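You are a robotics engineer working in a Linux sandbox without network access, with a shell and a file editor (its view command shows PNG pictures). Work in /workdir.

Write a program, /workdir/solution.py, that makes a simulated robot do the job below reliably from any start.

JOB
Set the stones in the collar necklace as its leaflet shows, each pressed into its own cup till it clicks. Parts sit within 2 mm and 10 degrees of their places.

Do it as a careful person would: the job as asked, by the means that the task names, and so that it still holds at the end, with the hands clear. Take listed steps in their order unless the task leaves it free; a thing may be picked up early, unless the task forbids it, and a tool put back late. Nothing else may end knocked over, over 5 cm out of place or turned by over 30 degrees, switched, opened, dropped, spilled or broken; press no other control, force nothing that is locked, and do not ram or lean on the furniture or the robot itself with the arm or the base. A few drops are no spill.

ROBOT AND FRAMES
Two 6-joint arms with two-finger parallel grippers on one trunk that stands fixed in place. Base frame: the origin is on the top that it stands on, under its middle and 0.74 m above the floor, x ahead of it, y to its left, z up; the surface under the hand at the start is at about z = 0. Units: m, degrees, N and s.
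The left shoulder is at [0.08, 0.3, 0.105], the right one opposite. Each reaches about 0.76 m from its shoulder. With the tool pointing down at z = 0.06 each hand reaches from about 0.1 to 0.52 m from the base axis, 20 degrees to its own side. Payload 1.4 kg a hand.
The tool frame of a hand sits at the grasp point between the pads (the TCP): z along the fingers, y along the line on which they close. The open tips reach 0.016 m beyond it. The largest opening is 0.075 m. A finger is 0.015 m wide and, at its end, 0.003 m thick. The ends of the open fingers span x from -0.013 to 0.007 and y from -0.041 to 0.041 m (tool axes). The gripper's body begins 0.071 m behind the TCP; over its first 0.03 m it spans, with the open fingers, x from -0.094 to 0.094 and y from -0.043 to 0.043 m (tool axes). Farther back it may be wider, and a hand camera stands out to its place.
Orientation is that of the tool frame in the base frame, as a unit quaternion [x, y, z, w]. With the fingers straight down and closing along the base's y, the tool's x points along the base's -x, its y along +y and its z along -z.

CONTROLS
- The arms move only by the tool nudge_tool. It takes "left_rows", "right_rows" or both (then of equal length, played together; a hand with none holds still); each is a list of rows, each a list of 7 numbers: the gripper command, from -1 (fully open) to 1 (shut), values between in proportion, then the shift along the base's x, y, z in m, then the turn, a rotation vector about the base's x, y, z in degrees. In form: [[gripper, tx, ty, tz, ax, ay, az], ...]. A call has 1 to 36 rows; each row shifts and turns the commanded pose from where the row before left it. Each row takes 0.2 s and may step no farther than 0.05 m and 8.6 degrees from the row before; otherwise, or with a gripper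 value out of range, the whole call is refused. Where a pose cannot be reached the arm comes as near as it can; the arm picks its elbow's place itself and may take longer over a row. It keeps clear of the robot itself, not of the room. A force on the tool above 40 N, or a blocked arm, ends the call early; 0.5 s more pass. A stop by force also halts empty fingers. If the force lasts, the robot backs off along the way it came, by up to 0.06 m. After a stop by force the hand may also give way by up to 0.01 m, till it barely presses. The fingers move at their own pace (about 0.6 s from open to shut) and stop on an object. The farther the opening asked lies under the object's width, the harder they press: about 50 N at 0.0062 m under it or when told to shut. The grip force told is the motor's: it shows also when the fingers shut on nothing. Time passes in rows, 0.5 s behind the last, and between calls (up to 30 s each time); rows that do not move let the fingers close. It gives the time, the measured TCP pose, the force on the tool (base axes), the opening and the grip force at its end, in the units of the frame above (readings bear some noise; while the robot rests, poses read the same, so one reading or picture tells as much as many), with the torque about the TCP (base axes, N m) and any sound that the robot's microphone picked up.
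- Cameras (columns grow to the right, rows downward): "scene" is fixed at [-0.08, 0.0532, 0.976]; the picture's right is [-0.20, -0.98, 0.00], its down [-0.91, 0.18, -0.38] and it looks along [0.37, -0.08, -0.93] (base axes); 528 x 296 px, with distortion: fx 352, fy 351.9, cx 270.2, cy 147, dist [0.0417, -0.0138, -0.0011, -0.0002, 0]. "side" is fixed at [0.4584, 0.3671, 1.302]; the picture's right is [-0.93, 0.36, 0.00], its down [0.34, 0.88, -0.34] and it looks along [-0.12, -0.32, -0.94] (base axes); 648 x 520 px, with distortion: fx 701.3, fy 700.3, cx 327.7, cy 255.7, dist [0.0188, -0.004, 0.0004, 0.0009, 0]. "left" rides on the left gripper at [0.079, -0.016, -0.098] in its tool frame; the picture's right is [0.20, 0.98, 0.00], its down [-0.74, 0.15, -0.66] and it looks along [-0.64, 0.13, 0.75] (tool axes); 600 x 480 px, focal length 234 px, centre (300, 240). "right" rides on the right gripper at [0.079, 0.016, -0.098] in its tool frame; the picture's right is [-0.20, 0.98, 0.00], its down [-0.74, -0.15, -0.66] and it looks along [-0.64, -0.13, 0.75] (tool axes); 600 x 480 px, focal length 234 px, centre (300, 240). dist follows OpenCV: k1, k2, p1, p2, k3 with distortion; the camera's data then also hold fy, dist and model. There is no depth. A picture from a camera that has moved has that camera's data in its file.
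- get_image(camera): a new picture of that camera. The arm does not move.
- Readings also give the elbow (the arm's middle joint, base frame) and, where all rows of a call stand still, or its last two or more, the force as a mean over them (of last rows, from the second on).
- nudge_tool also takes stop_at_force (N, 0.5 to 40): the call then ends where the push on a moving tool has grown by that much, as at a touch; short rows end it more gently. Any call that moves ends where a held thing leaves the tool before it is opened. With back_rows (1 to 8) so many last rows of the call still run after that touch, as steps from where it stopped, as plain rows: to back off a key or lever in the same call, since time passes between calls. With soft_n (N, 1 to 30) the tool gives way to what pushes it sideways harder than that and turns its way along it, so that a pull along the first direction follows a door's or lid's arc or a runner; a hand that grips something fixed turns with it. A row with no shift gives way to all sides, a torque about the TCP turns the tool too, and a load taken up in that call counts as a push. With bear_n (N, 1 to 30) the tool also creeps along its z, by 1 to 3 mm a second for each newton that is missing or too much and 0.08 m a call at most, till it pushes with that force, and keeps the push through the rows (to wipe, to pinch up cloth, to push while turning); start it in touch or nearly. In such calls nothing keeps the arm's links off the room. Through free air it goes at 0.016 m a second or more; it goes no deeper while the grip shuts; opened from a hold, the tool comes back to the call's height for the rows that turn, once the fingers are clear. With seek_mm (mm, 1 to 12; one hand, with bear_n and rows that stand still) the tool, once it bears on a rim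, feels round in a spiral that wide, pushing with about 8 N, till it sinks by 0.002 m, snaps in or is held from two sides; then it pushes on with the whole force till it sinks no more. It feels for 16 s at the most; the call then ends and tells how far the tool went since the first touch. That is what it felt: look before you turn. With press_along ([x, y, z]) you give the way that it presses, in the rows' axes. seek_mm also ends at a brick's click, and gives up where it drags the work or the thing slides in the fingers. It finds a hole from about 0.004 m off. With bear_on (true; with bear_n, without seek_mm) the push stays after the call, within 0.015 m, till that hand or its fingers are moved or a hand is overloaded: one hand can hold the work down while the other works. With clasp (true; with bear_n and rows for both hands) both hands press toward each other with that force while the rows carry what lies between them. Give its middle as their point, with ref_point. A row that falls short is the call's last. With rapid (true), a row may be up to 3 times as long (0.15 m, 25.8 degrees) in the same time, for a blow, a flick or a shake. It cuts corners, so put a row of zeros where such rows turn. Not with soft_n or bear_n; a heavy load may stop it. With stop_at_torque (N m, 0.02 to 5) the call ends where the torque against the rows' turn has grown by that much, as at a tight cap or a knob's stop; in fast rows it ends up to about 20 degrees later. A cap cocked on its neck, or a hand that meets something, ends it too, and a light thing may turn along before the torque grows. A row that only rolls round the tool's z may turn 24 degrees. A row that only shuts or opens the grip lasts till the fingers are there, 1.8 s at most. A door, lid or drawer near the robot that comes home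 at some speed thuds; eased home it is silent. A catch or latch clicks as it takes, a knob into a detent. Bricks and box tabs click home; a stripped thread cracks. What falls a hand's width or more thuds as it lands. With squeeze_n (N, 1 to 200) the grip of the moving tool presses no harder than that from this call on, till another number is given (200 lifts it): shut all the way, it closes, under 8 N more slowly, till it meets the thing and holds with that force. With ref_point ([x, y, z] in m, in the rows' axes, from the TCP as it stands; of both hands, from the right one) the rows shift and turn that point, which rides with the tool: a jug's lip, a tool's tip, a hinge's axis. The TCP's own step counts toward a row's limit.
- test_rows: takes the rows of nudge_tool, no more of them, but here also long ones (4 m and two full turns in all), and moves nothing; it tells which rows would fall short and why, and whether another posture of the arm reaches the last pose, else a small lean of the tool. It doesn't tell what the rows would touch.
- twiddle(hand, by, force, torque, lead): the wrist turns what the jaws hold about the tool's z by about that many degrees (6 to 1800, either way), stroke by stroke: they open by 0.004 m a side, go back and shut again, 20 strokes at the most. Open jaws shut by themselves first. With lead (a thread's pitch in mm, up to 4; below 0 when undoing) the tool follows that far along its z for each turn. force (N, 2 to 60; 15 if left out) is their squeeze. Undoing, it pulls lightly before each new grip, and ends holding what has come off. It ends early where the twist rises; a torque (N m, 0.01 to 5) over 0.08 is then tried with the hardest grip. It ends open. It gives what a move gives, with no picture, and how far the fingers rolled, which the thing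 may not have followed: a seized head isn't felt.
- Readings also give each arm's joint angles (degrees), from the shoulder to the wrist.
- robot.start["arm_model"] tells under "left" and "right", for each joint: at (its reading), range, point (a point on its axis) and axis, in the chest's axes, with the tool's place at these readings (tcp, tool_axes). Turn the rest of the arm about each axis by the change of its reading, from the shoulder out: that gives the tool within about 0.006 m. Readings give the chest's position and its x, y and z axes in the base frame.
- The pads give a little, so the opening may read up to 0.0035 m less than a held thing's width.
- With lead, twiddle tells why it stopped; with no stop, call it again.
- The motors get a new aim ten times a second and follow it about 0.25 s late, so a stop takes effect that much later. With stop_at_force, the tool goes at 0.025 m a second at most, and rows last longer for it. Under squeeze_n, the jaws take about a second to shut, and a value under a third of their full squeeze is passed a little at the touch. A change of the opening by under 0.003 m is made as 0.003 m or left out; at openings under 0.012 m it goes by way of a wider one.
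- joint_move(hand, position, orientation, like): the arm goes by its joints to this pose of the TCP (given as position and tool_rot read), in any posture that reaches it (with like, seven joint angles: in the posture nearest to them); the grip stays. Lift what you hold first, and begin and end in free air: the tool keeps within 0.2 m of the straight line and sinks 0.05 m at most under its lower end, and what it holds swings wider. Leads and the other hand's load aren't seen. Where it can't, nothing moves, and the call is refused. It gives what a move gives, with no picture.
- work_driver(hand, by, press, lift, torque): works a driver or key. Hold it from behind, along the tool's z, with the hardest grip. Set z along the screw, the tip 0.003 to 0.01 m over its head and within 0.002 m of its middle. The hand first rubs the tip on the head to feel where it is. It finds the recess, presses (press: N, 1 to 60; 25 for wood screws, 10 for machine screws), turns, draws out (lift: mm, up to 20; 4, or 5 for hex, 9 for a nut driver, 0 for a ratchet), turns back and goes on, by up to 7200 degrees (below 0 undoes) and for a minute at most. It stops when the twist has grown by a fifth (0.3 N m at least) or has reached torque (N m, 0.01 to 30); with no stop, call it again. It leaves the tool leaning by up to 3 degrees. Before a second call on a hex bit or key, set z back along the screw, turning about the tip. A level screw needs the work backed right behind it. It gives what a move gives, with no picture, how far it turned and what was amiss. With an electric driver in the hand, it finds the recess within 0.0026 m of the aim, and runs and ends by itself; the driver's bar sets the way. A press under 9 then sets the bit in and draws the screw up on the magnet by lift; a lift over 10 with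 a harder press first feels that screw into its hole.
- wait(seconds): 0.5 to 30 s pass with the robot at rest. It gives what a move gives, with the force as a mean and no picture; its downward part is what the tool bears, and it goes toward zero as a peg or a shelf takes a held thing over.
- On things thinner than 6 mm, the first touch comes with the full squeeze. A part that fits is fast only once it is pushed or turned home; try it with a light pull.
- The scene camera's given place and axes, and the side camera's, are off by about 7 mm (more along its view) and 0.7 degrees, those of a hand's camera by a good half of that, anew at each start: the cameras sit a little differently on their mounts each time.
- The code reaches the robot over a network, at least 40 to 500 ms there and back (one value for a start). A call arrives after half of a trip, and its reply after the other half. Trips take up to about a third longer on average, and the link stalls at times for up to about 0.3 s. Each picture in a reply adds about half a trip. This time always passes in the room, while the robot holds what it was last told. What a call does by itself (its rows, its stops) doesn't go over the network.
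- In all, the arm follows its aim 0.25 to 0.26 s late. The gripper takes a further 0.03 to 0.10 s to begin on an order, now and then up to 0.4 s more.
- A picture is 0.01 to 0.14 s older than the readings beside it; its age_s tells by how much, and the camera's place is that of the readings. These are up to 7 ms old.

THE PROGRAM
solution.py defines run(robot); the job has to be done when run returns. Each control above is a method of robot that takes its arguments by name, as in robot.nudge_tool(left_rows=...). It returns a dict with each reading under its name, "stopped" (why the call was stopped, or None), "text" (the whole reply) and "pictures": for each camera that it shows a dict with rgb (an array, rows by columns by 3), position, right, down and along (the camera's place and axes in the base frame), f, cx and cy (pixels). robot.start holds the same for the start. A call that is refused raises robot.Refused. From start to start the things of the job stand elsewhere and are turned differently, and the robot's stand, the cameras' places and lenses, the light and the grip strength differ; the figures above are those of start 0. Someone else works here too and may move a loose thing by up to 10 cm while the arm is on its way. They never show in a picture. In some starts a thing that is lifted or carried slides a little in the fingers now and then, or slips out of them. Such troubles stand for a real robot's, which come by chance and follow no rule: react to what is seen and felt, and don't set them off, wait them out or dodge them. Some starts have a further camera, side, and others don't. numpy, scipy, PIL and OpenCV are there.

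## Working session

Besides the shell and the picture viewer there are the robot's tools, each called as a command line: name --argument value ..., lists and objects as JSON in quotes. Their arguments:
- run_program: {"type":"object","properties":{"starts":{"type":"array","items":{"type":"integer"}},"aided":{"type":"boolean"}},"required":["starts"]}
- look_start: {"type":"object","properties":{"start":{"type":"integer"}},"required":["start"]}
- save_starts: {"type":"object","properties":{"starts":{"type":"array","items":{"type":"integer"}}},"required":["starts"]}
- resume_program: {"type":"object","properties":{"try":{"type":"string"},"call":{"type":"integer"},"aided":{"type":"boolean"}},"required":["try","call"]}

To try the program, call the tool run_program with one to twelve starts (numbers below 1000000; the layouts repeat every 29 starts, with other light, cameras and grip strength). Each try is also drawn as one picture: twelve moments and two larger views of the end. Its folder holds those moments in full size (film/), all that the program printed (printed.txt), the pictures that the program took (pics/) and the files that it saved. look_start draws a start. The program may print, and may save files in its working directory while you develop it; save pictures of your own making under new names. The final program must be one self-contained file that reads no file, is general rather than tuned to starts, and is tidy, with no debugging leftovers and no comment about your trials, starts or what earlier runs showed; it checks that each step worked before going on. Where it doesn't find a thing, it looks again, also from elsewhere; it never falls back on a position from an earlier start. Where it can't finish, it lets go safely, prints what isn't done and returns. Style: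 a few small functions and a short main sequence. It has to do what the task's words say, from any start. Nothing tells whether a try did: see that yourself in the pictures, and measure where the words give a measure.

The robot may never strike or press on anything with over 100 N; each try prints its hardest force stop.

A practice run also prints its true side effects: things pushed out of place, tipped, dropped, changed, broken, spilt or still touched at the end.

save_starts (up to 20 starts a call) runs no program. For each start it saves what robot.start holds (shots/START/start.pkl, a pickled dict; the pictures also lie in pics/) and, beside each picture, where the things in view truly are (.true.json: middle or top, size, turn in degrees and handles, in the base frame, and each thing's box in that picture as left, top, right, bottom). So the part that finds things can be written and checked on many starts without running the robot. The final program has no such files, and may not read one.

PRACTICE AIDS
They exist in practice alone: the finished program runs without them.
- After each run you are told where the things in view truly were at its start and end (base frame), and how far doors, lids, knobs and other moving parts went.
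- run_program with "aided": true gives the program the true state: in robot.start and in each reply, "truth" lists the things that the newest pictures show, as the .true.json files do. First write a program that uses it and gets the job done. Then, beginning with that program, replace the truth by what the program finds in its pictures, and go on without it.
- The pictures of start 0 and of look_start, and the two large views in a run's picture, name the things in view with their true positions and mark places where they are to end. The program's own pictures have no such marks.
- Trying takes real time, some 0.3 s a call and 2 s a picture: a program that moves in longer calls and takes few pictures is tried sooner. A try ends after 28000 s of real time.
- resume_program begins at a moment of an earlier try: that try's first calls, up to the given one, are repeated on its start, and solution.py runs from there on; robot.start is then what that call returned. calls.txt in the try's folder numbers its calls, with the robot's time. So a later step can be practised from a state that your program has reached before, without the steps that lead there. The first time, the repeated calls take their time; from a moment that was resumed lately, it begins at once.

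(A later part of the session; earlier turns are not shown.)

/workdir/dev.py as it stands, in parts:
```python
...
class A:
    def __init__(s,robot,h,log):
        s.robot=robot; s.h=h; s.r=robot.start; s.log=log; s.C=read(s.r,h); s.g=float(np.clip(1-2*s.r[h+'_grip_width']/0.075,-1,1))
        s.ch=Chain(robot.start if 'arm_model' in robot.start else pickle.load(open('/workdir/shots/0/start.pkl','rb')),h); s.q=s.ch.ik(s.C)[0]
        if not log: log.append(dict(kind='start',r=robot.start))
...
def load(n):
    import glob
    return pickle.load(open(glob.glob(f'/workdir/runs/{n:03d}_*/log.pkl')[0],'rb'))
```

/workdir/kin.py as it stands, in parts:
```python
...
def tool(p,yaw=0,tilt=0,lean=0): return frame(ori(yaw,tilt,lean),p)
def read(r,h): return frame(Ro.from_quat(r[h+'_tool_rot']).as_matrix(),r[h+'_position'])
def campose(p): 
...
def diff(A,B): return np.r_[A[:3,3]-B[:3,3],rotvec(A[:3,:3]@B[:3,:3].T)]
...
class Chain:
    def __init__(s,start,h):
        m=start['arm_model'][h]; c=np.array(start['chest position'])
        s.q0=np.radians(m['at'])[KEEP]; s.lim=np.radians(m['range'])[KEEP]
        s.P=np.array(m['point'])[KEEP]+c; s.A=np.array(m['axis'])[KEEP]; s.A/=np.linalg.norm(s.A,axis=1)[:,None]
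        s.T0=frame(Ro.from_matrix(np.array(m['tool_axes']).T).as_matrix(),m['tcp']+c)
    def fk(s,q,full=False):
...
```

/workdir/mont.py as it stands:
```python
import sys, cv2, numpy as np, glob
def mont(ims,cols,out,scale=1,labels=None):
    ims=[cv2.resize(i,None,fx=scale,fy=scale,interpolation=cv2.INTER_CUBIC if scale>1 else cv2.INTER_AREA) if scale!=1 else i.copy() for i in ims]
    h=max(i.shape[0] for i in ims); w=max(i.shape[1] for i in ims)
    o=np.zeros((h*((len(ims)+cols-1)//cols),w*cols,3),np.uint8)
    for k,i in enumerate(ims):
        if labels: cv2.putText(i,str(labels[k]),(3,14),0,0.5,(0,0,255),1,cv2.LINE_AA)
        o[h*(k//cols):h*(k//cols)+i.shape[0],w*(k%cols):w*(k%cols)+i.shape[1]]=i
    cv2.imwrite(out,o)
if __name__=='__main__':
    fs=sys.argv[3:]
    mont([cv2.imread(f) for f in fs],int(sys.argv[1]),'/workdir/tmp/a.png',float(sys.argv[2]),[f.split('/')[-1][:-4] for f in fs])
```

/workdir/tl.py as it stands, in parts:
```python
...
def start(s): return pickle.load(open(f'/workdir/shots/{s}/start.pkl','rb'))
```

View /workdir/tmp/a.png

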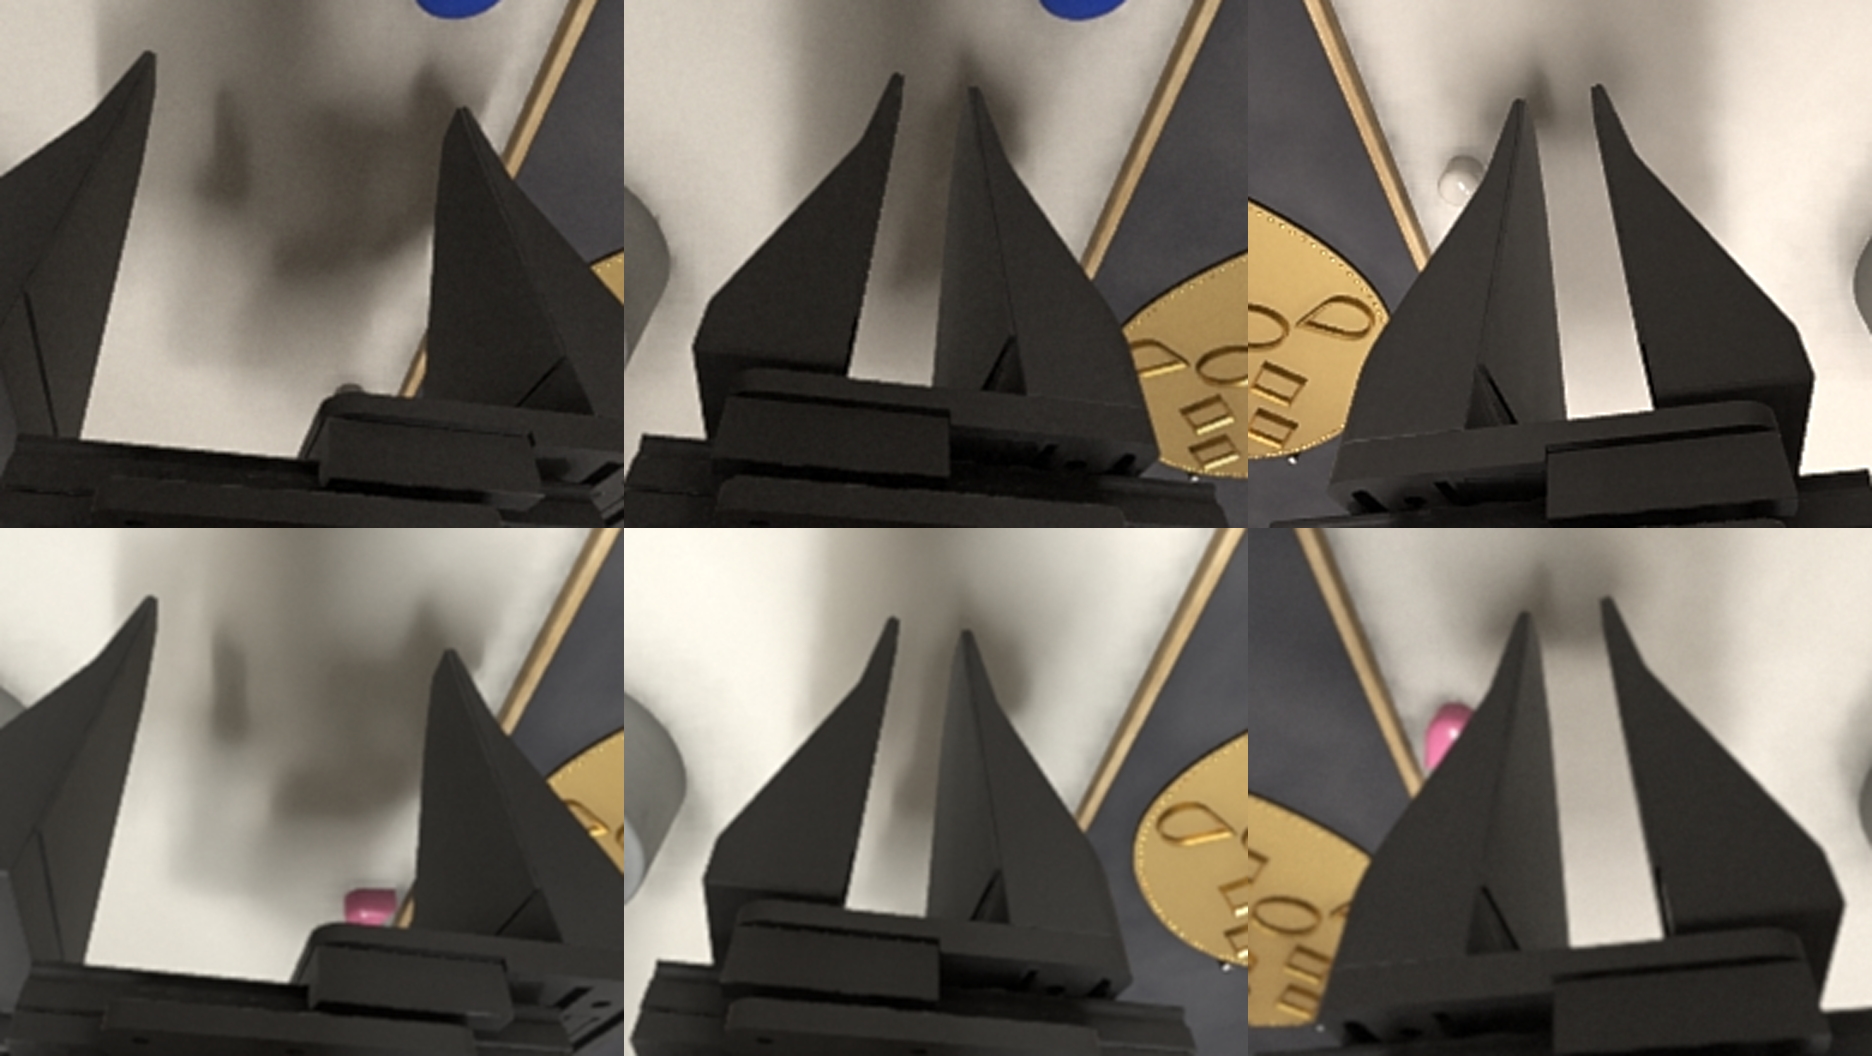

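```bash
cd /workdir; cat > core.py <<'E'
import cv2
import numpy as np
from scipy.interpolate import CubicSpline
from scipy.spatial.transform import Rotation

MM = 1e-3
UP = np.array([0.0, 0.0, 1.0])


# ---------------------------------------------------------------- geometry

def rot(vector):
    return Rotation.from_rotvec(vector).as_matrix()


def frame(R=None, p=(0, 0, 0)):
    T = np.eye(4)
    T[:3, :3], T[:3, 3] = (np.eye(3) if R is None else R), p
    return T


def small(x):
    """The pose given by a shift and a rotation vector."""
    return frame(rot(x[3:6]), x[:3])


def inv(T):
    return frame(T[:3, :3].T, -T[:3, :3].T @ T[:3, 3])


def apply(T, points):
    return np.asarray(points) @ T[:3, :3].T + T[:3, 3]


def gap(A, B):
    """Shift and rotation vector that lead from pose B to pose A."""
    return np.r_[A[:3, 3] - B[:3, 3], Rotation.from_matrix(A[:3, :3] @ B[:3, :3].T).as_rotvec()]


def moved(T, shift=(0, 0, 0), turn=(0, 0, 0)):
    return frame(rot(turn) @ T[:3, :3], T[:3, 3] + shift)


def unit(v):
    return v / np.maximum(np.linalg.norm(v, axis=-1, keepdims=True), 1e-12)


def circle(degrees):
    a = np.radians(degrees)
    return np.stack([np.cos(a), np.sin(a)], -1)


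def at_height(points, z):
    return np.c_[points, np.broadcast_to(z, len(points))]


def pointing(p, yaw, tilt=0.0):
    """A tool pose, fingers down; tilt swings them toward the heading yaw, away from the camera."""
    R = Rotation.from_euler('ZY', [yaw, -tilt], degrees=True).as_matrix()
    return frame(R @ np.diag([-1.0, 1.0, -1.0]), p)


# ---------------------------------------------------------------- the kit
# Poses are in the board's frame: origin on the table under its middle, x toward the leaflet.

BOARD_HALF = np.array([140, 260]) * MM
MAT_HALF = BOARD_HALF - 4.2 * MM
MAT_Z, PLATE_Z, RIM_Z = 10 * MM, 13.45 * MM, 17.15 * MM
NECK = np.array([62 * MM, 0.0])
DISC_RADIUS = 58.4 * MM
PLATE_MIDDLE = np.array([-27 * MM, 0.0])
PLATE_RADII = np.array([88.94, 88.22, 86.68, 85.07, 84.07, 84.17, 85.37,
                        87.54, 90.43, 93.81, 97.5, 101.43, 105.47]) * MM      # every 10 degrees

# The leaflet's steps: colour, and the cup's distance and bearing from the neck's middle.
LEAFLET = [
    [('teal', 78, 0), ('red', 78, 23), ('red', 78, -23), ('teal', 78, 46), ('teal', 78, -46),
     ('white', 78, 69), ('white', 78, -69)],
    [('purple', 116, 19), ('purple', 116, -19), ('green', 114, 38), ('green', 114, -38)],
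    [('pink', 161, 0), ('blue', 115, 0)],
]
CUT = dict(white='round', teal='round', red='round', green='square', purple='square', blue='oval', pink='drop')


def cup_place(distance, bearing):
    return NECK - distance * MM * circle(-bearing)


def girdle(cut):
    """Points along a stone's outline as it sits in its cup, and their outward normals."""
    if cut == 'round':
        normals = circle(np.arange(0, 360, 15))
        return 8 * MM * normals, normals
    if cut == 'oval':
        ring = circle(np.arange(0, 360, 11.25))
        return ring * [15 * MM, 11 * MM], unit(ring / [15, 11])
    if cut == 'square':
        normals = circle(np.repeat([45, 135, 225, 315], 5))
        along = np.tile(np.linspace(-5, 5, 5), 4)[:, None] * normals[:, ::-1] * [-1, 1]
        return (8.5 * normals + along) * MM, normals
    normals = circle(np.r_[[60] * 4, np.linspace(60, 300, 17), [300] * 4])
    along = np.r_[-12, -9, -6, -3, [0] * 17, 3, 6, 9, 12][:, None] * normals[:, ::-1] * [-1, 1]
    return (9.5 * normals + along) * MM, normals


def plate_outline():
    knots = np.arange(-120, 121, 10)
    radius = CubicSpline(knots, np.r_[PLATE_RADII[:0:-1], PLATE_RADII])
    bearings = np.arange(-118, 119, 2)
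    points = PLATE_MIDDLE - radius(bearings)[:, None] * circle(bearings)
    return points, unit(np.gradient(points, axis=0)[:, ::-1] * [1, -1])


def kit_edges():
    """Edges of board and collar: point, way toward the dark side, facing, dark band's height, on the collar?"""
    parts = []

    def add(points, z, darker, facing=0, band=0.0, on_collar=1):
        darker = np.broadcast_to(darker, points.shape)
        parts.append(np.c_[at_height(points, z), at_height(darker, 0), [[facing, band, on_collar]] * len(points)])

    for colour, *place in sum(LEAFLET, []):
        points, normals = girdle(CUT[colour])
        inner = cup_place(*place) + points + 0.27 * MM * normals
        add(inner, PLATE_Z, normals, -1, 3 * MM)
        add(inner + 2 * MM * normals, PLATE_Z, -normals, -1, 4 * MM)
        add(inner + 2 * MM * normals, RIM_Z, normals, 1, 4 * MM)
    points, normals = plate_outline()
    add(points, PLATE_Z, normals)
    normals = circle(np.linspace(110, 250, 40))
    add(NECK + DISC_RADIUS * normals, RIM_Z, normals, on_collar=0)
    for normal, count in (([1, 0], 70), ([-1, 0], 70), ([0, 1], 40), ([0, -1], 40)):
        along = np.linspace(-0.95, 0.95, count)[:, None] * np.abs(normal[::-1])
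        add((normal + along) * MAT_HALF, MAT_Z, -np.array(normal), on_collar=0)
    return np.vstack(parts)


EDGES = kit_edges()


# ---------------------------------------------------------------- pictures

FOCAL, CENTRE, SIZE = 234.0, np.array([299.5, 239.5]), np.array([600, 480])


def project(camera, points):
    """Pixels of points in a hand camera at the given pose."""
    local = apply(inv(camera), points)
    return local[..., :2] / np.maximum(local[..., 2:], 0.01) * FOCAL + CENTRE


def sample(image, pixels):
    u, v = pixels[..., 0].astype(np.float32), pixels[..., 1].astype(np.float32)
    return cv2.remap(image, u, v, cv2.INTER_CUBIC, borderMode=cv2.BORDER_REPLICATE)


def in_view(hidden, pixels):
    inside = ((pixels > 3) & (pixels < SIZE - 4)).all(-1)
    u, v = np.clip(pixels, 0, SIZE - 1).astype(int).T
    return inside & (hidden[v, u] == 0)


def find_steps(image, pixels, normals, reach):
    """How far along each normal the image falls most steeply, and by how much."""
    t = np.arange(-reach - 1, reach + 1.01, 0.5)
    line = pixels[:, None] + t[None, :, None] * normals[:, None]
    profile = sum(sample(image, line + k * normals[:, None, ::-1] * [1, -1]) for k in (-1, 0, 1)) / 3
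    fall = profile[:, :-2] - profile[:, 2:]
    k, i = np.argmax(fall[:, 1:-1], 1) + 1, np.arange(len(pixels))
    a, b, c = fall[i, k - 1], fall[i, k], fall[i, k + 1]
    offset = t[k + 1] + 0.5 * np.clip(0.5 * (a - c) / np.minimum(a - 2 * b + c, -1e-6), -0.5, 0.5)
    return offset, np.where((b >= a) & (b >= c), b, 0)


def picture_pose(picture):
    R = np.array([picture['right'], picture['down'], picture['along']]).T
    return frame(Rotation.from_matrix(R).as_matrix(), picture['position'])


def from_above(picture, points):
    """The colours that any camera's picture shows at base-frame points; zero outside it."""
    local = apply(inv(picture_pose(picture)), points)
    ray = local[..., :2] / np.maximum(local[..., 2:], 1e-3)
    ray *= 1 + picture.get('dist', [0])[0] * (ray ** 2).sum(-1, keepdims=True)
    u, v = np.moveaxis(ray * picture['f'] + [picture['cx'], picture['cy']], -1, 0).astype(np.float32)
    return cv2.remap(cv2.blur(picture['rgb'], (3, 3)), u, v, cv2.INTER_LINEAR).astype(np.float32)


def find_board(pictures):
    """The board's rough pose in the base frame: where a gold patch lies amid a dark oblong."""
    cell = 4 * MM
    grid = np.stack(np.meshgrid(np.arange(-0.05, 0.8, cell), np.arange(-0.7, 0.7, cell), [MAT_Z], indexing='ij'), -1)
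    grid, gold, dark = grid[:, :, 0], 0, 0
    for picture in pictures:
        rgb = from_above(picture, grid)
        level = rgb.mean(2) / np.percentile(picture['rgb'].mean(2), 90)
        warmth = (rgb[..., 0] - rgb[..., 2]) / (rgb.sum(2) + 1)
        gold = gold + ((warmth > 0.14) & (level > 0.45)).astype(np.float32)
        dark = dark + ((warmth < 0.1) & (level > 0.05) & (level < 0.5)).astype(np.float32)
    offsets = np.stack(np.meshgrid(*[np.arange(-80, 81) * cell] * 2, indexing='ij'), -1)
    best = (-np.inf, None)
    for yaw in np.radians(np.arange(-30, 31, 2)):
        local = offsets @ rot(yaw * UP)[:2, :2]
        collar = (np.linalg.norm(local - PLATE_MIDDLE, axis=2) < 0.088) | (np.linalg.norm(local - NECK, axis=2) < 0.06)
        board = (np.abs(local) < MAT_HALF).all(2)
        around = (np.abs(local) < MAT_HALF + 0.025).all(2) & ~board
        mat = board & ~collar
        score = (cv2.filter2D(gold, -1, 3 * collar - mat.astype(np.float32))
                 + cv2.filter2D(dark, -1, mat.astype(np.float32) - collar - 2 * around))
        k = np.unravel_index(np.argmax(score), score.shape)
        if score[k] > best[0]:
            best = (score[k], frame(rot(yaw * UP), grid[k] * [1, 1, 0]))
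    return best[1]


# ---------------------------------------------------------------- an arm's joints

JOINTS = [0, 1, 3, 4, 5, 6]


class Chain:
    """An arm's nominal kinematics in the base frame."""

    def __init__(self, start, side):
        model, chest = start['arm_model'][side], np.array(start['chest position'])
        self.home = np.radians(model['at'])[JOINTS]
        self.limits = np.radians(model['range'])[JOINTS]
        self.points = np.array(model['point'])[JOINTS] + chest
        self.axes = unit(np.array(model['axis'])[JOINTS])
        self.tool = frame(Rotation.from_matrix(np.array(model['tool_axes']).T).as_matrix(), model['tcp'] + chest)

    def links(self, q):
        """The tool's pose, and a point and direction of each joint's axis."""
        R, p, points, axes = np.eye(3), np.zeros(3), np.empty((6, 3)), np.empty((6, 3))
        for j, turn in enumerate(rot(self.axes * (q - self.home)[:, None])):
            points[j], axes[j] = R @ self.points[j] + p, R @ self.axes[j]
            R = R @ turn
            p = points[j] - R @ self.points[j]
        return frame(R, p) @ self.tool, points, axes

    def pose(self, q):
        return self.links(q)[0]

    def solve(self, target, q):
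        """The joint angles near q that give the target, or None."""
        for _ in range(25):
            pose, points, axes = self.links(q)
            error = gap(target, pose)
            if np.abs(error).max() < 1e-5:
                return q
            J = np.c_[np.cross(axes, pose[:3, 3] - points), axes].T
            step = np.linalg.solve(J.T @ J + 1e-6 * np.eye(6), J.T @ error)
            q = q + step * min(1, 0.6 / np.abs(step).max())
        return None

    def margin(self, q):
        """Degrees to the nearest joint limit."""
        return -99 if q is None else np.degrees(np.minimum(q - self.limits[:, 0], self.limits[:, 1] - q).min())

    def levers(self, q):
        """The lever arms of the hand's weight about the joints."""
        pose, points, axes = self.links(q)
        arm = apply(pose, [-0.04, 0, -0.11]) - points
        return arm[:, 0] * axes[:, 1] - arm[:, 1] * axes[:, 0]


# ---------------------------------------------------------------- where a hand truly is

BASE, OFFSET, SAG, MOUNT, PLAY, COLLAR = (slice(0, 6), slice(6, 12), slice(12, 18), slice(18, 24),
                                          slice(24, 30), slice(30, 33))
PLAY_SPREAD = np.radians([0.2, 0.12, 0.12, 0.18, 0.18, 0.12])
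PRIOR_SPREAD = np.r_[0.008, 0.008, 0.002, np.radians([0.15, 0.15, 1.5]), np.radians([1.5] * 6),
                     np.radians([0.1, 2, 2, 8, 8, 0.1]), [4 * MM] * 3, np.radians([0.5] * 3),
                     PLAY_SPREAD, 0.3 * MM, 0.3 * MM, np.radians(0.2)]
FINGER = dict(front=6.0, back=-2.0, tip=15.0, thick=2.0, kink=-5.0, kink_thick=6.0, kink_front=6.0,
              root=-55.0, root_thick=24.0, root_front=6.0, root_back=-50.0, inner=0.0)


def finger_corners(f, side, opening):
    """Tip, kink and root of a finger: inner front, outer front and inner back edge."""
    back = f['back'] + (f['root_back'] - f['back']) * (f['kink'] - f['tip']) / (f['root'] - f['tip'])
    rows = [(f['front'], f['back'], f['thick'], f['tip']), (f['kink_front'], back, f['kink_thick'], f['kink']),
            (f['root_front'], f['root_back'], f['root_thick'], f['root'])]
    corners = np.array([[[x, f['inner'], z], [x, t, z], [b, f['inner'], z]] for x, b, t, z in rows]) * MM
    return (corners + [0, opening / 2, 0]) * [1, side, 1]


def finger_edges(mount, opening, f=FINGER):
    """Points on the fingers' outline in the tool frame, and their image normals toward the dark."""
    points, normals = [], []
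    for side in (1, -1):
        corners = finger_corners(f, side, opening)
        front_shows = side * mount[1, 3] > opening / 2
        lines = [(corners[0, 1], corners[1, 1], 10), (corners[1, 1], corners[2, 1], 12)]
        if abs(side * mount[1, 3] - opening / 2) > 4 * MM and opening > 0.01:
            k = 0 if front_shows else 2
            lines += [(corners[1, k], corners[0, k], 10), (corners[2, k], corners[1, k], 12)]
        lines.append((corners[0, 0], corners[0, 1], 1))
        for a, b, count in lines:
            t = np.linspace(0.2, 0.8, count) if count > 1 else np.array([0.5])
            way = unit(np.diff(project(mount, np.array([a, b])), axis=0))
            points.append(a + t[:, None] * (b - a))
            normals.append(np.repeat(way[:, ::-1] * [-side, side], count, 0))
    return np.vstack(points), np.vstack(normals)


class Calibration:
    """Learns from pictures how an arm's readings relate to the board: a Kalman filter over edge offsets."""

    def __init__(self, chain, board, mount):
        self.chain, self.nominal_base, self.nominal_mount = chain, inv(board), mount
        self.x, self.P = np.zeros(len(PRIOR_SPREAD)), np.diag(PRIOR_SPREAD ** 2)
        self.lever_at_home = chain.levers(chain.home)

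    def slack(self, q, x):
        return x[OFFSET] + x[SAG] * (self.chain.levers(q) - self.lever_at_home) + x[PLAY]

    def base(self, x):
        return small(x[BASE]) @ self.nominal_base

    def tool(self, q, x):
        return self.base(x) @ self.chain.pose(q + self.slack(q, x))

    def mount(self, x):
        return self.nominal_mount @ small(x[MOUNT])

    def camera(self, q, x):
        return self.tool(q, x) @ self.mount(x)

    @staticmethod
    def collar(x):
        return frame(rot(x[COLLAR][2] * UP), np.r_[x[COLLAR][:2], 0])

    def joints(self, target, q):
        """The readings at which the tool is truly at the target, or None."""
        q = self.chain.solve(inv(self.base(self.x)) @ target, q)
        return None if q is None else q - self.slack(q, self.x)

    def slopes(self, pose, x):
        """How a pose that depends on the state changes with it, in the pose's own axes."""
        back = inv(pose(x))
        return np.array([gap(back @ pose(x + 1e-6 * e), np.eye(4)) / 1e-6 for e in np.eye(len(x))]).T

    def update(self, measure, P, reach, noise):
        """Fits the state to what measure(x, reach) finds, narrowing the search. Gives the state and its spread."""
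        x, weight = self.x.copy(), np.linalg.inv(P)
        for reach in [r for r in (24, 16, 10, 6, 4) if r < reach] + [2.5, 2, 1.5]:
            offsets, J = measure(x, reach)
            scale, step = max(reach / 4, 0.4), np.zeros_like(x)
            for _ in range(6):
                w = 1 / (1 + ((offsets - J @ step) / scale) ** 2) / (noise * scale) ** 2
                H = weight + J.T * w @ J
                step = np.linalg.solve(H, J.T * w @ offsets - weight @ (x - self.x))
            x += step
        return x, np.linalg.inv(H), np.abs(offsets - J @ step)

    def see_fingers(self, grey, opening):
        def measure(x, reach):
            mount = self.mount(x)
            points, normals = finger_edges(mount, opening)
            offsets, falls = find_steps(np.log(grey + 20) if reach > 4 else grey, project(mount, points), normals, reach)
            J = pixel_slopes(mount, points, normals) @ self.slopes(self.mount, x)
            found = falls > (0.15 if reach > 4 else 15)
            return offsets[found], J[found]

        x, P, errors = self.update(measure, self.P, 25 if self.P[MOUNT, MOUNT][0, 0] > 4e-6 else 7, 1.5)
        if (errors < 0.5).sum() < 35:
            return False
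        self.x, self.P = x, P
        return True

    def see_kit(self, grey, hidden, q, loaded=False):
        """Fits the pose of this picture. Gives the state for it and the number of edge points that agree."""
        P = self.P.copy()
        P[PLAY, PLAY] = np.diag((PLAY_SPREAD * (6 if loaded else 1)) ** 2)
        P[COLLAR, COLLAR] += np.diag((0.3 * PRIOR_SPREAD[COLLAR]) ** 2)
        slopes = [self.slopes(lambda x: self.camera(q, x), self.x),
                  self.slopes(lambda x: inv(self.collar(x)) @ self.camera(q, x), self.x)]
        doubt = np.sqrt(np.diag(slopes[0] @ P @ slopes[0].T))
        expected = [0]

        def measure(x, reach):
            offsets, J, expected[0] = [np.zeros(0)], [np.zeros((0, len(x)))], 0
            camera = self.camera(q, x)
            for on_collar, pose in enumerate((camera, inv(self.collar(x)) @ camera)):
                points, normals = visible_edges(EDGES[EDGES[:, 8] == on_collar], pose, hidden, reach)
                if len(points):
                    pixels = project(pose, points)
                    offset, fall = find_steps(grey, pixels, normals, reach)
                    found = fall > 0.1 * (sample(grey, pixels[:, None])[:, 0] + 10)
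                    offsets.append(offset[found])
                    J.append(pixel_slopes(pose, points[found], normals[found]) @ slopes[on_collar])
                    expected[0] += len(points)
            return np.concatenate(offsets), np.vstack(J)

        x, P, errors = self.update(measure, P, 4 * FOCAL * (doubt[:3].max() / 0.13 + doubt[3:].max()), 1.5)
        agreeing = int((errors < 0.4).sum())
        if agreeing < max(12, 0.5 * expected[0]):
            return self.x.copy(), 0
        if not loaded:
            P[PLAY, :], P[:, PLAY] = 0, 0
            P[PLAY, PLAY] = np.diag(PLAY_SPREAD ** 2)
            self.x, self.P = x.copy(), P
            self.x[PLAY] = 0
        return x, agreeing


def pixel_slopes(camera, points, normals):
    """How far the points' pixels move along the normals per shift and turn of the camera."""
    local = apply(inv(camera), points)
    pull = FOCAL / local[:, 2:] * np.c_[normals, -(normals * local[:, :2]).sum(1) / local[:, 2]]
    return np.c_[-pull, np.cross(pull, local)]


def visible_edges(edges, camera, hidden, reach):
    """The edge points worth seeking in this view, and their image normals toward the dark."""
    points, darker, facing, band, on_collar = edges[:, :3], edges[:, 3:6], *edges[:, 6:].T
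    pixels, sight = project(camera, points), camera[:3, 3] - points
    normals = unit(project(camera, points + 1e-4 * np.cross(darker, UP)) - pixels)[:, ::-1] * [1, -1]
    normals *= np.sign(((project(camera, points + 1e-4 * darker) - pixels) * normals).sum(1))[:, None]
    toward = (sight * darker).sum(1)
    width = np.abs(((project(camera, points + band[:, None] * UP) - pixels) * normals).sum(1))
    wall = (facing * toward > 0) & (width > 2) & (reach < 3)
    outline = (facing == 0) & ((toward < 0) | (on_collar == 0) | (reach > 2))
    use = (wall | outline) & in_view(hidden, pixels) & (unit(sight)[:, 2] > 0.3) & (sight @ camera[:3, 2] < -0.03)
    return points[use], normals[use]


def hand_mask(mount, opening, grow=4):
    """The pixels that the gripper covers in its own camera."""
    mask = np.zeros(SIZE[::-1], np.uint8)
    body = np.array([[x, y, z] for x in (-0.09, 0.008) for y in (-0.068, 0.068) for z in (-0.06, -0.1)])
    parts = [body]
    for side in (1, -1):
        corners = finger_corners(FINGER, side, opening)
        parts += [corners[:2].reshape(-1, 3), np.r_[corners[1:].reshape(-1, 3), corners[2] + [0, side * 0.003, -0.012]]]
    for part in parts:
        cv2.fillConvexPoly(mask, cv2.convexHull(np.rint(project(mount, part)).astype(np.int32)), 1)
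    return cv2.dilate(mask, cv2.getStructuringElement(cv2.MORPH_ELLIPSE, (2 * grow + 1,) * 2))


def read_pose(reply, side):
    return frame(Rotation.from_quat(reply[side + '_tool_rot']).as_matrix(), reply[side + '_position'])
E
cat > fingerba.py <<'E'
import core, pickle, time
from core import *
from scipy.optimize import least_squares
from mont import mont
np.set_printoptions(linewidth=200,suppress=True,precision=2)
D=[]
for f in ('006_start0','007_start1','007_start5','007_start12'):
    L=pickle.load(open(f'runs/{f}/log.pkl','rb')); st=L[0]['r']
    B=find_board(list(st['pictures'].values())); print(f,B[:3,3]*1000,np.degrees(np.arctan2(B[1,0],B[0,0])))
    for h in ('left','right'):
        ch=Chain(st,h); cal=Calibration(ch,B,inv(read_pose(st,h))@picture_pose(st['pictures'][h])); o=[]; t=time.time()
        for e in L:
            if e.get('tag')=='collar' and e['h']==h:
                q=ch.solve(read_pose(e['r'],h),e['qc']); g=e['pic']['rgb'].astype(np.float32).mean(2)
                x,n=cal.see_kit(g,hand_mask(cal.mount(cal.x),e['r'][h+'_grip_width'],14),q); o.append(n)
        print(' ',h,o[:12],round((time.time()-t)/len(o),2),'mount',cal.mount(cal.x)[:3,3]*1000,np.degrees(cal.x[MOUNT][3:]),'sd',np.sqrt(np.diag(cal.P))[MOUNT][:3]*1000,'off',np.degrees(cal.x[OFFSET]),'base',cal.x[:3]*1000, 'col',cal.x[COLLAR]*1000)
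        D.append((h,cal,[e for e in L if e.get('tag')=='finger' and e['h']==h]))
pickle.dump(D,open('tmp/cal.pkl','wb'))
ims=[]
for h,cal,F in D[4:6]:
    for e in (F[0],F[3]):
        im=cv2.resize(e['pic']['rgb'][...,::-1],None,fx=3,fy=3,interpolation=cv2.INTER_CUBIC); M=cal.mount(cal.x)
        P,n=finger_edges(M,e['r'][h+'_grip_width'])
        for u,k in zip(project(M,P),n): cv2.line(im,tuple(int(x) for x in (u+.5)*3),tuple(int(x) for x in (u+.5+2*k)*3),(0,0,255)); cv2.circle(im,tuple(int(x) for x in (u+.5)*3),2,(0,255,0),-1)
        ims.append(im[500:1150,350:1450:])
mont(ims,2,'tmp/a.png',0.8)
E
python3 fingerba.py
```

```text
006_start0 [370. -28.   0.] 2.0
  left [422, 308, 361, 330, 396, 411, 246, 292, 426, 179, 336, 342] 0.03 mount [ 74.67 -15.46 -94.68] [-0.11 -0.33 -0.1 ] sd [0.96 0.4  0.36] off [-0.86  0.    0.12  0.03 -1.59 -0.99] base [ 8.69 -9.33 -0.95] col [ 0.06 -0.    0.12]
  right [273, 447, 423, 411, 327, 369, 393, 346, 270, 411, 239, 370] 0.03 mount [ 79.85  21.32 -96.23] [ 0.11  0.16 -0.08] sd [1.01 0.5  0.39] off [-0.29  0.31 -0.29  0.63  1.13 -0.1 ] base [ 8.55 -3.66 -0.63] col [-0.01  0.    0.55]
007_start1 [314. -28.   0.] -2.0
  left [377, 276, 392, 387, 340, 405, 267, 444, 247, 268, 399, 405] 0.03 mount [ 84.58 -16.21 -98.75] [-0.11  0.09 -0.1 ] sd [1.04 0.61 0.51] off [ 0.11  0.16  0.47  0.35 -0.56  0.63] base [ 9.52 -4.38  0.4 ] col [ 0.08 -0.08  0.95]
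  right [217, 211, 161, 273, 263, 236, 360, 225, 273, 367, 323, 325] 0.03 mount [ 73.38  15.78 -95.06] [ 0.5  -0.12 -0.4 ] sd [0.98 0.67 0.65] off [-1.53  0.26 -0.15 -0.39 -1.49 -2.63] base [-3.37 -3.44 -0.7 ] col [ 0.12 -0.01 -0.27]
007_start5 [366. -24.   0.] 2.0
  left [397, 414, 367, 424, 349, 337, 275, 450, 242, 332, 464, 318] 0.03 mount [  78.62  -14.72 -102.03] [-0.01 -0.15 -0.  ] sd [1.01 0.62 0.51] off [-0.01 -0.02 -0.02 -1.7   0.86 -1.16] base [-2.8  -5.92 -0.62] col [ 0.   -0.05 -0.35]
  right [294, 243, 283, 381, 419, 396, 292, 253, 318, 295, 449, 377] 0.03 mount [ 78.38  14.25 -98.14] [0.27 0.36 0.38] sd [1.01 0.7  0.66] off [ 0.42  0.01  0.24  0.05  1.87 -0.43] base [ 5.88 -1.55 -0.07] col [-0.04  0.01 -0.17]
007_start12 [366.  36.   0.] -2.0
  left [353, 466, 218, 326, 422, 352, 208, 380, 219, 364, 436, 367] 0.03 mount [  85.5   -14.96 -104.69] [-0.17 -0.07 -0.2 ] sd [1.04 0.62 0.51] off [-0.44 -0.08 -0.01 -2.15 -1.47 -0.69] base [-3.52  7.84 -0.27] col [-0.05 -0.16 -0.52]
  right [332, 273, 317, 355, 360, 353, 257, 168, 253, 241, 308, 250] 0.03 mount [ 73.14  12.66 -97.02] [0.13 0.01 0.  ] sd [0.98 0.71 0.67] off [ 0.18  0.43  0.03 -0.96  1.78 -1.15] base [ 1.54  8.91 -0.26] col [ 0.02 -0.05 -1.04]
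```

View /workdir/tmp/a.png

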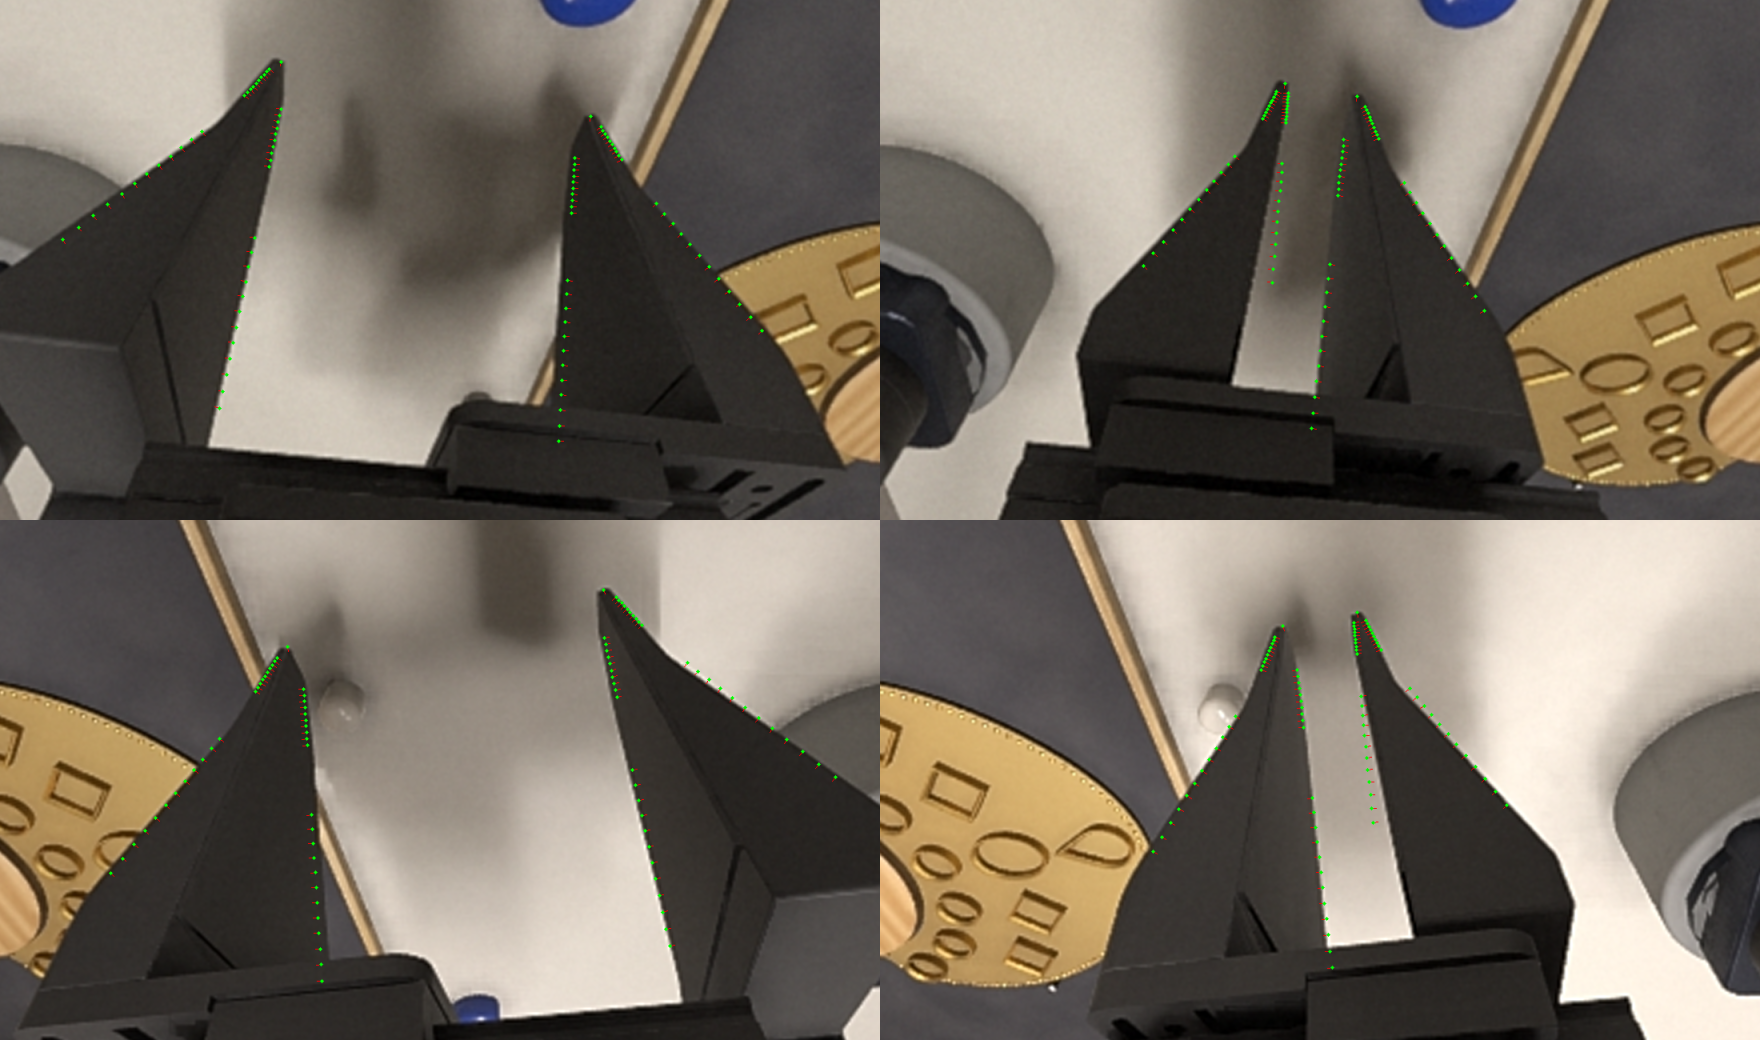

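```bash
cd /workdir; cat > fingerba2.py <<'E'
import core, pickle, time
from core import *
from scipy.optimize import least_squares
from mont import mont
np.set_printoptions(linewidth=200,suppress=True,precision=2)
D=pickle.load(open('tmp/cal.pkl','rb'))[2:]
# polylines: outer front edge, inner front edge, inner back edge; nodes at fixed z except tip & kink
Z=[15.,-5,-45]
N0=np.array([[[6,0,15],[6,2.3,15],[-2,0,15]],[[6,0.3,-5],[6,6.5,-5],[-15,0.3,-5]],[[6,1.5,-45],[6,20,-45],[-43,1.5,-45]]],float)
def corners(N,side,w): return (N*MM+[0,w/2,0])*[1,side,1]
def lines(M,w):
    out=[]
    for side in (1,-1):
        fs=side*M[1,3]>w/2
        out+=[(side,(0,1),(1,1),10),(side,(1,1),(2,1),12)]
        if abs(side*M[1,3]-w/2)>3*MM and w>0.01:
            k=0 if fs else 2
            out+=[(side,(1,k),(0,k),10),(side,(2,k),(1,k),12)]
        if w>0.01: out.append((side,(0,0),(0,1),1))
    return out
def pts(N,M,w,ln):
    P=[];n=[];ty=[]
    for side,i,j,c in ln:
        C=corners(N,side,w); a,b=C[i],C[j]; t=np.linspace(.15,.85,c) if c>1 else np.array([.5])
        way=unit(np.diff(project(M,np.array([a,b])),axis=0)); P.append(a+t[:,None]*(b-a)); n.append(np.repeat(way[:,::-1]*[-side,side],c,0)); ty+=[(side,i,j)]*c
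    return np.vstack(P),np.vstack(n),ty
def unpack(x):
    N=N0+x[:27].reshape(3,3,3); N[2,:,2]=-45; N[0,:,2]=N[0,0,2]; N[1,:,2]=N[1,1,2]; N[0,1,0]=N[0,0,0]
    return N,[cal.mount(cal.x)@small(x[27+6*k:33+6*k]*np.r_[[MM]*3,[1e-2]*3]) for k,(h,cal,F) in enumerate(D)]
x=np.zeros(27+6*len(D))
for reach in (8,5,3,2,2,1.5,1.5):
    N,Ms=unpack(x); obs=[]
    for k,(h,cal,F) in enumerate(D):
        for e in F:
            w=e['r'][h+'_grip_width']; ln=lines(Ms[k],w); P,n,ty=pts(N,Ms[k],w,ln); uv=project(Ms[k],P)
            off,fall=find_steps(e['pic']['rgb'].astype(np.float32).mean(2),uv,n,reach); obs.append((k,w,ln,uv+off[:,None]*n,n,fall>15,ty))
    Ws=[np.linalg.cholesky(np.linalg.inv(cal.P[MOUNT,MOUNT])).T for h,cal,F in D]
    def res(x):
        N,Ms=unpack(x)
        return [((project(Ms[k],pts(N,Ms[k],w,ln)[0])-uv)*n).sum(1)[ok] for k,w,ln,uv,n,ok,ty in obs]
    r=least_squares(lambda x:np.r_[np.concatenate(res(x)),x[:27]*0.03,np.concatenate([0.5*W@(x[27+6*k:33+6*k]*np.r_[[MM]*3,[1e-2]*3]) for k,W in enumerate(Ws)])],x,loss='cauchy',f_scale=max(reach/4,.4),max_nfev=10); x=r.x
    print(reach,np.median(abs(np.concatenate(res(x)))))
N,Ms=unpack(x); print(N); print(x[27:].reshape(-1,6))
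import collections
G=collections.defaultdict(list)
for r,o in zip(res(x),obs):
    for v,t in zip(r,[t for t,k in zip(o[6],o[5]) if k]): G[t].append(v)
for t,v in G.items(): print(t,len(v),round(np.median(v),2),round(np.median(np.abs(v)),2))
E
python3 fingerba2.py
```

```text
8 0.2915943281501555
5 0.2472212344720497
3 0.17494441717911974
2 0.13126529918031998
2 0.12186924872652663
1.5 0.09959825535391645
1.5 0.094283946841026
[[[  6.2   -0.1   15.38]
  [  6.2    2.68  15.38]
  [ -5.37  -0.26  15.38]]

 [[ 12.99   0.86 -11.73]
  [  6.21   7.47 -11.73]
  [-29.55   0.86 -11.73]]

 [[ -0.95   2.84 -45.  ]
  [  6.54  21.21 -45.  ]
  [-60.56   3.23 -45.  ]]]
[[ 0.33 -0.   -0.06  0.   -0.04  0.17]
 [ 0.52  0.27 -0.39  0.04 -0.05  0.25]
 [ 0.27 -0.01  0.05 -0.04 -0.04  0.13]
 [ 0.62 -0.48 -0.01 -0.01 -0.14  0.31]
 [ 0.07 -0.01  0.16 -0.01  0.04 -0.  ]
 [ 0.13 -1.54  1.94  0.18  0.16 -0.11]]
(1, (0, 1), (1, 1)) 229 0.01 0.08
(1, (1, 1), (2, 1)) 279 0.02 0.08
(1, (2, 2), (1, 2)) 157 -0.02 0.09
(-1, (0, 1), (1, 1)) 235 -0.02 0.1
(-1, (1, 1), (2, 1)) 267 -0.01 0.08
(-1, (1, 2), (0, 2)) 161 0.04 0.13
(-1, (2, 2), (1, 2)) 165 -0.04 0.1
(-1, (0, 0), (0, 1)) 21 -0.06 0.08
(1, (1, 2), (0, 2)) 117 0.06 0.16
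(1, (0, 0), (0, 1)) 22 0.02 0.11
(-1, (1, 0), (0, 0)) 30 0.04 0.11
(-1, (2, 0), (1, 0)) 36 -0.15 0.15
(1, (1, 0), (0, 0)) 30 0.04 0.15
(1, (2, 0), (1, 0)) 36 0.02 0.16
```

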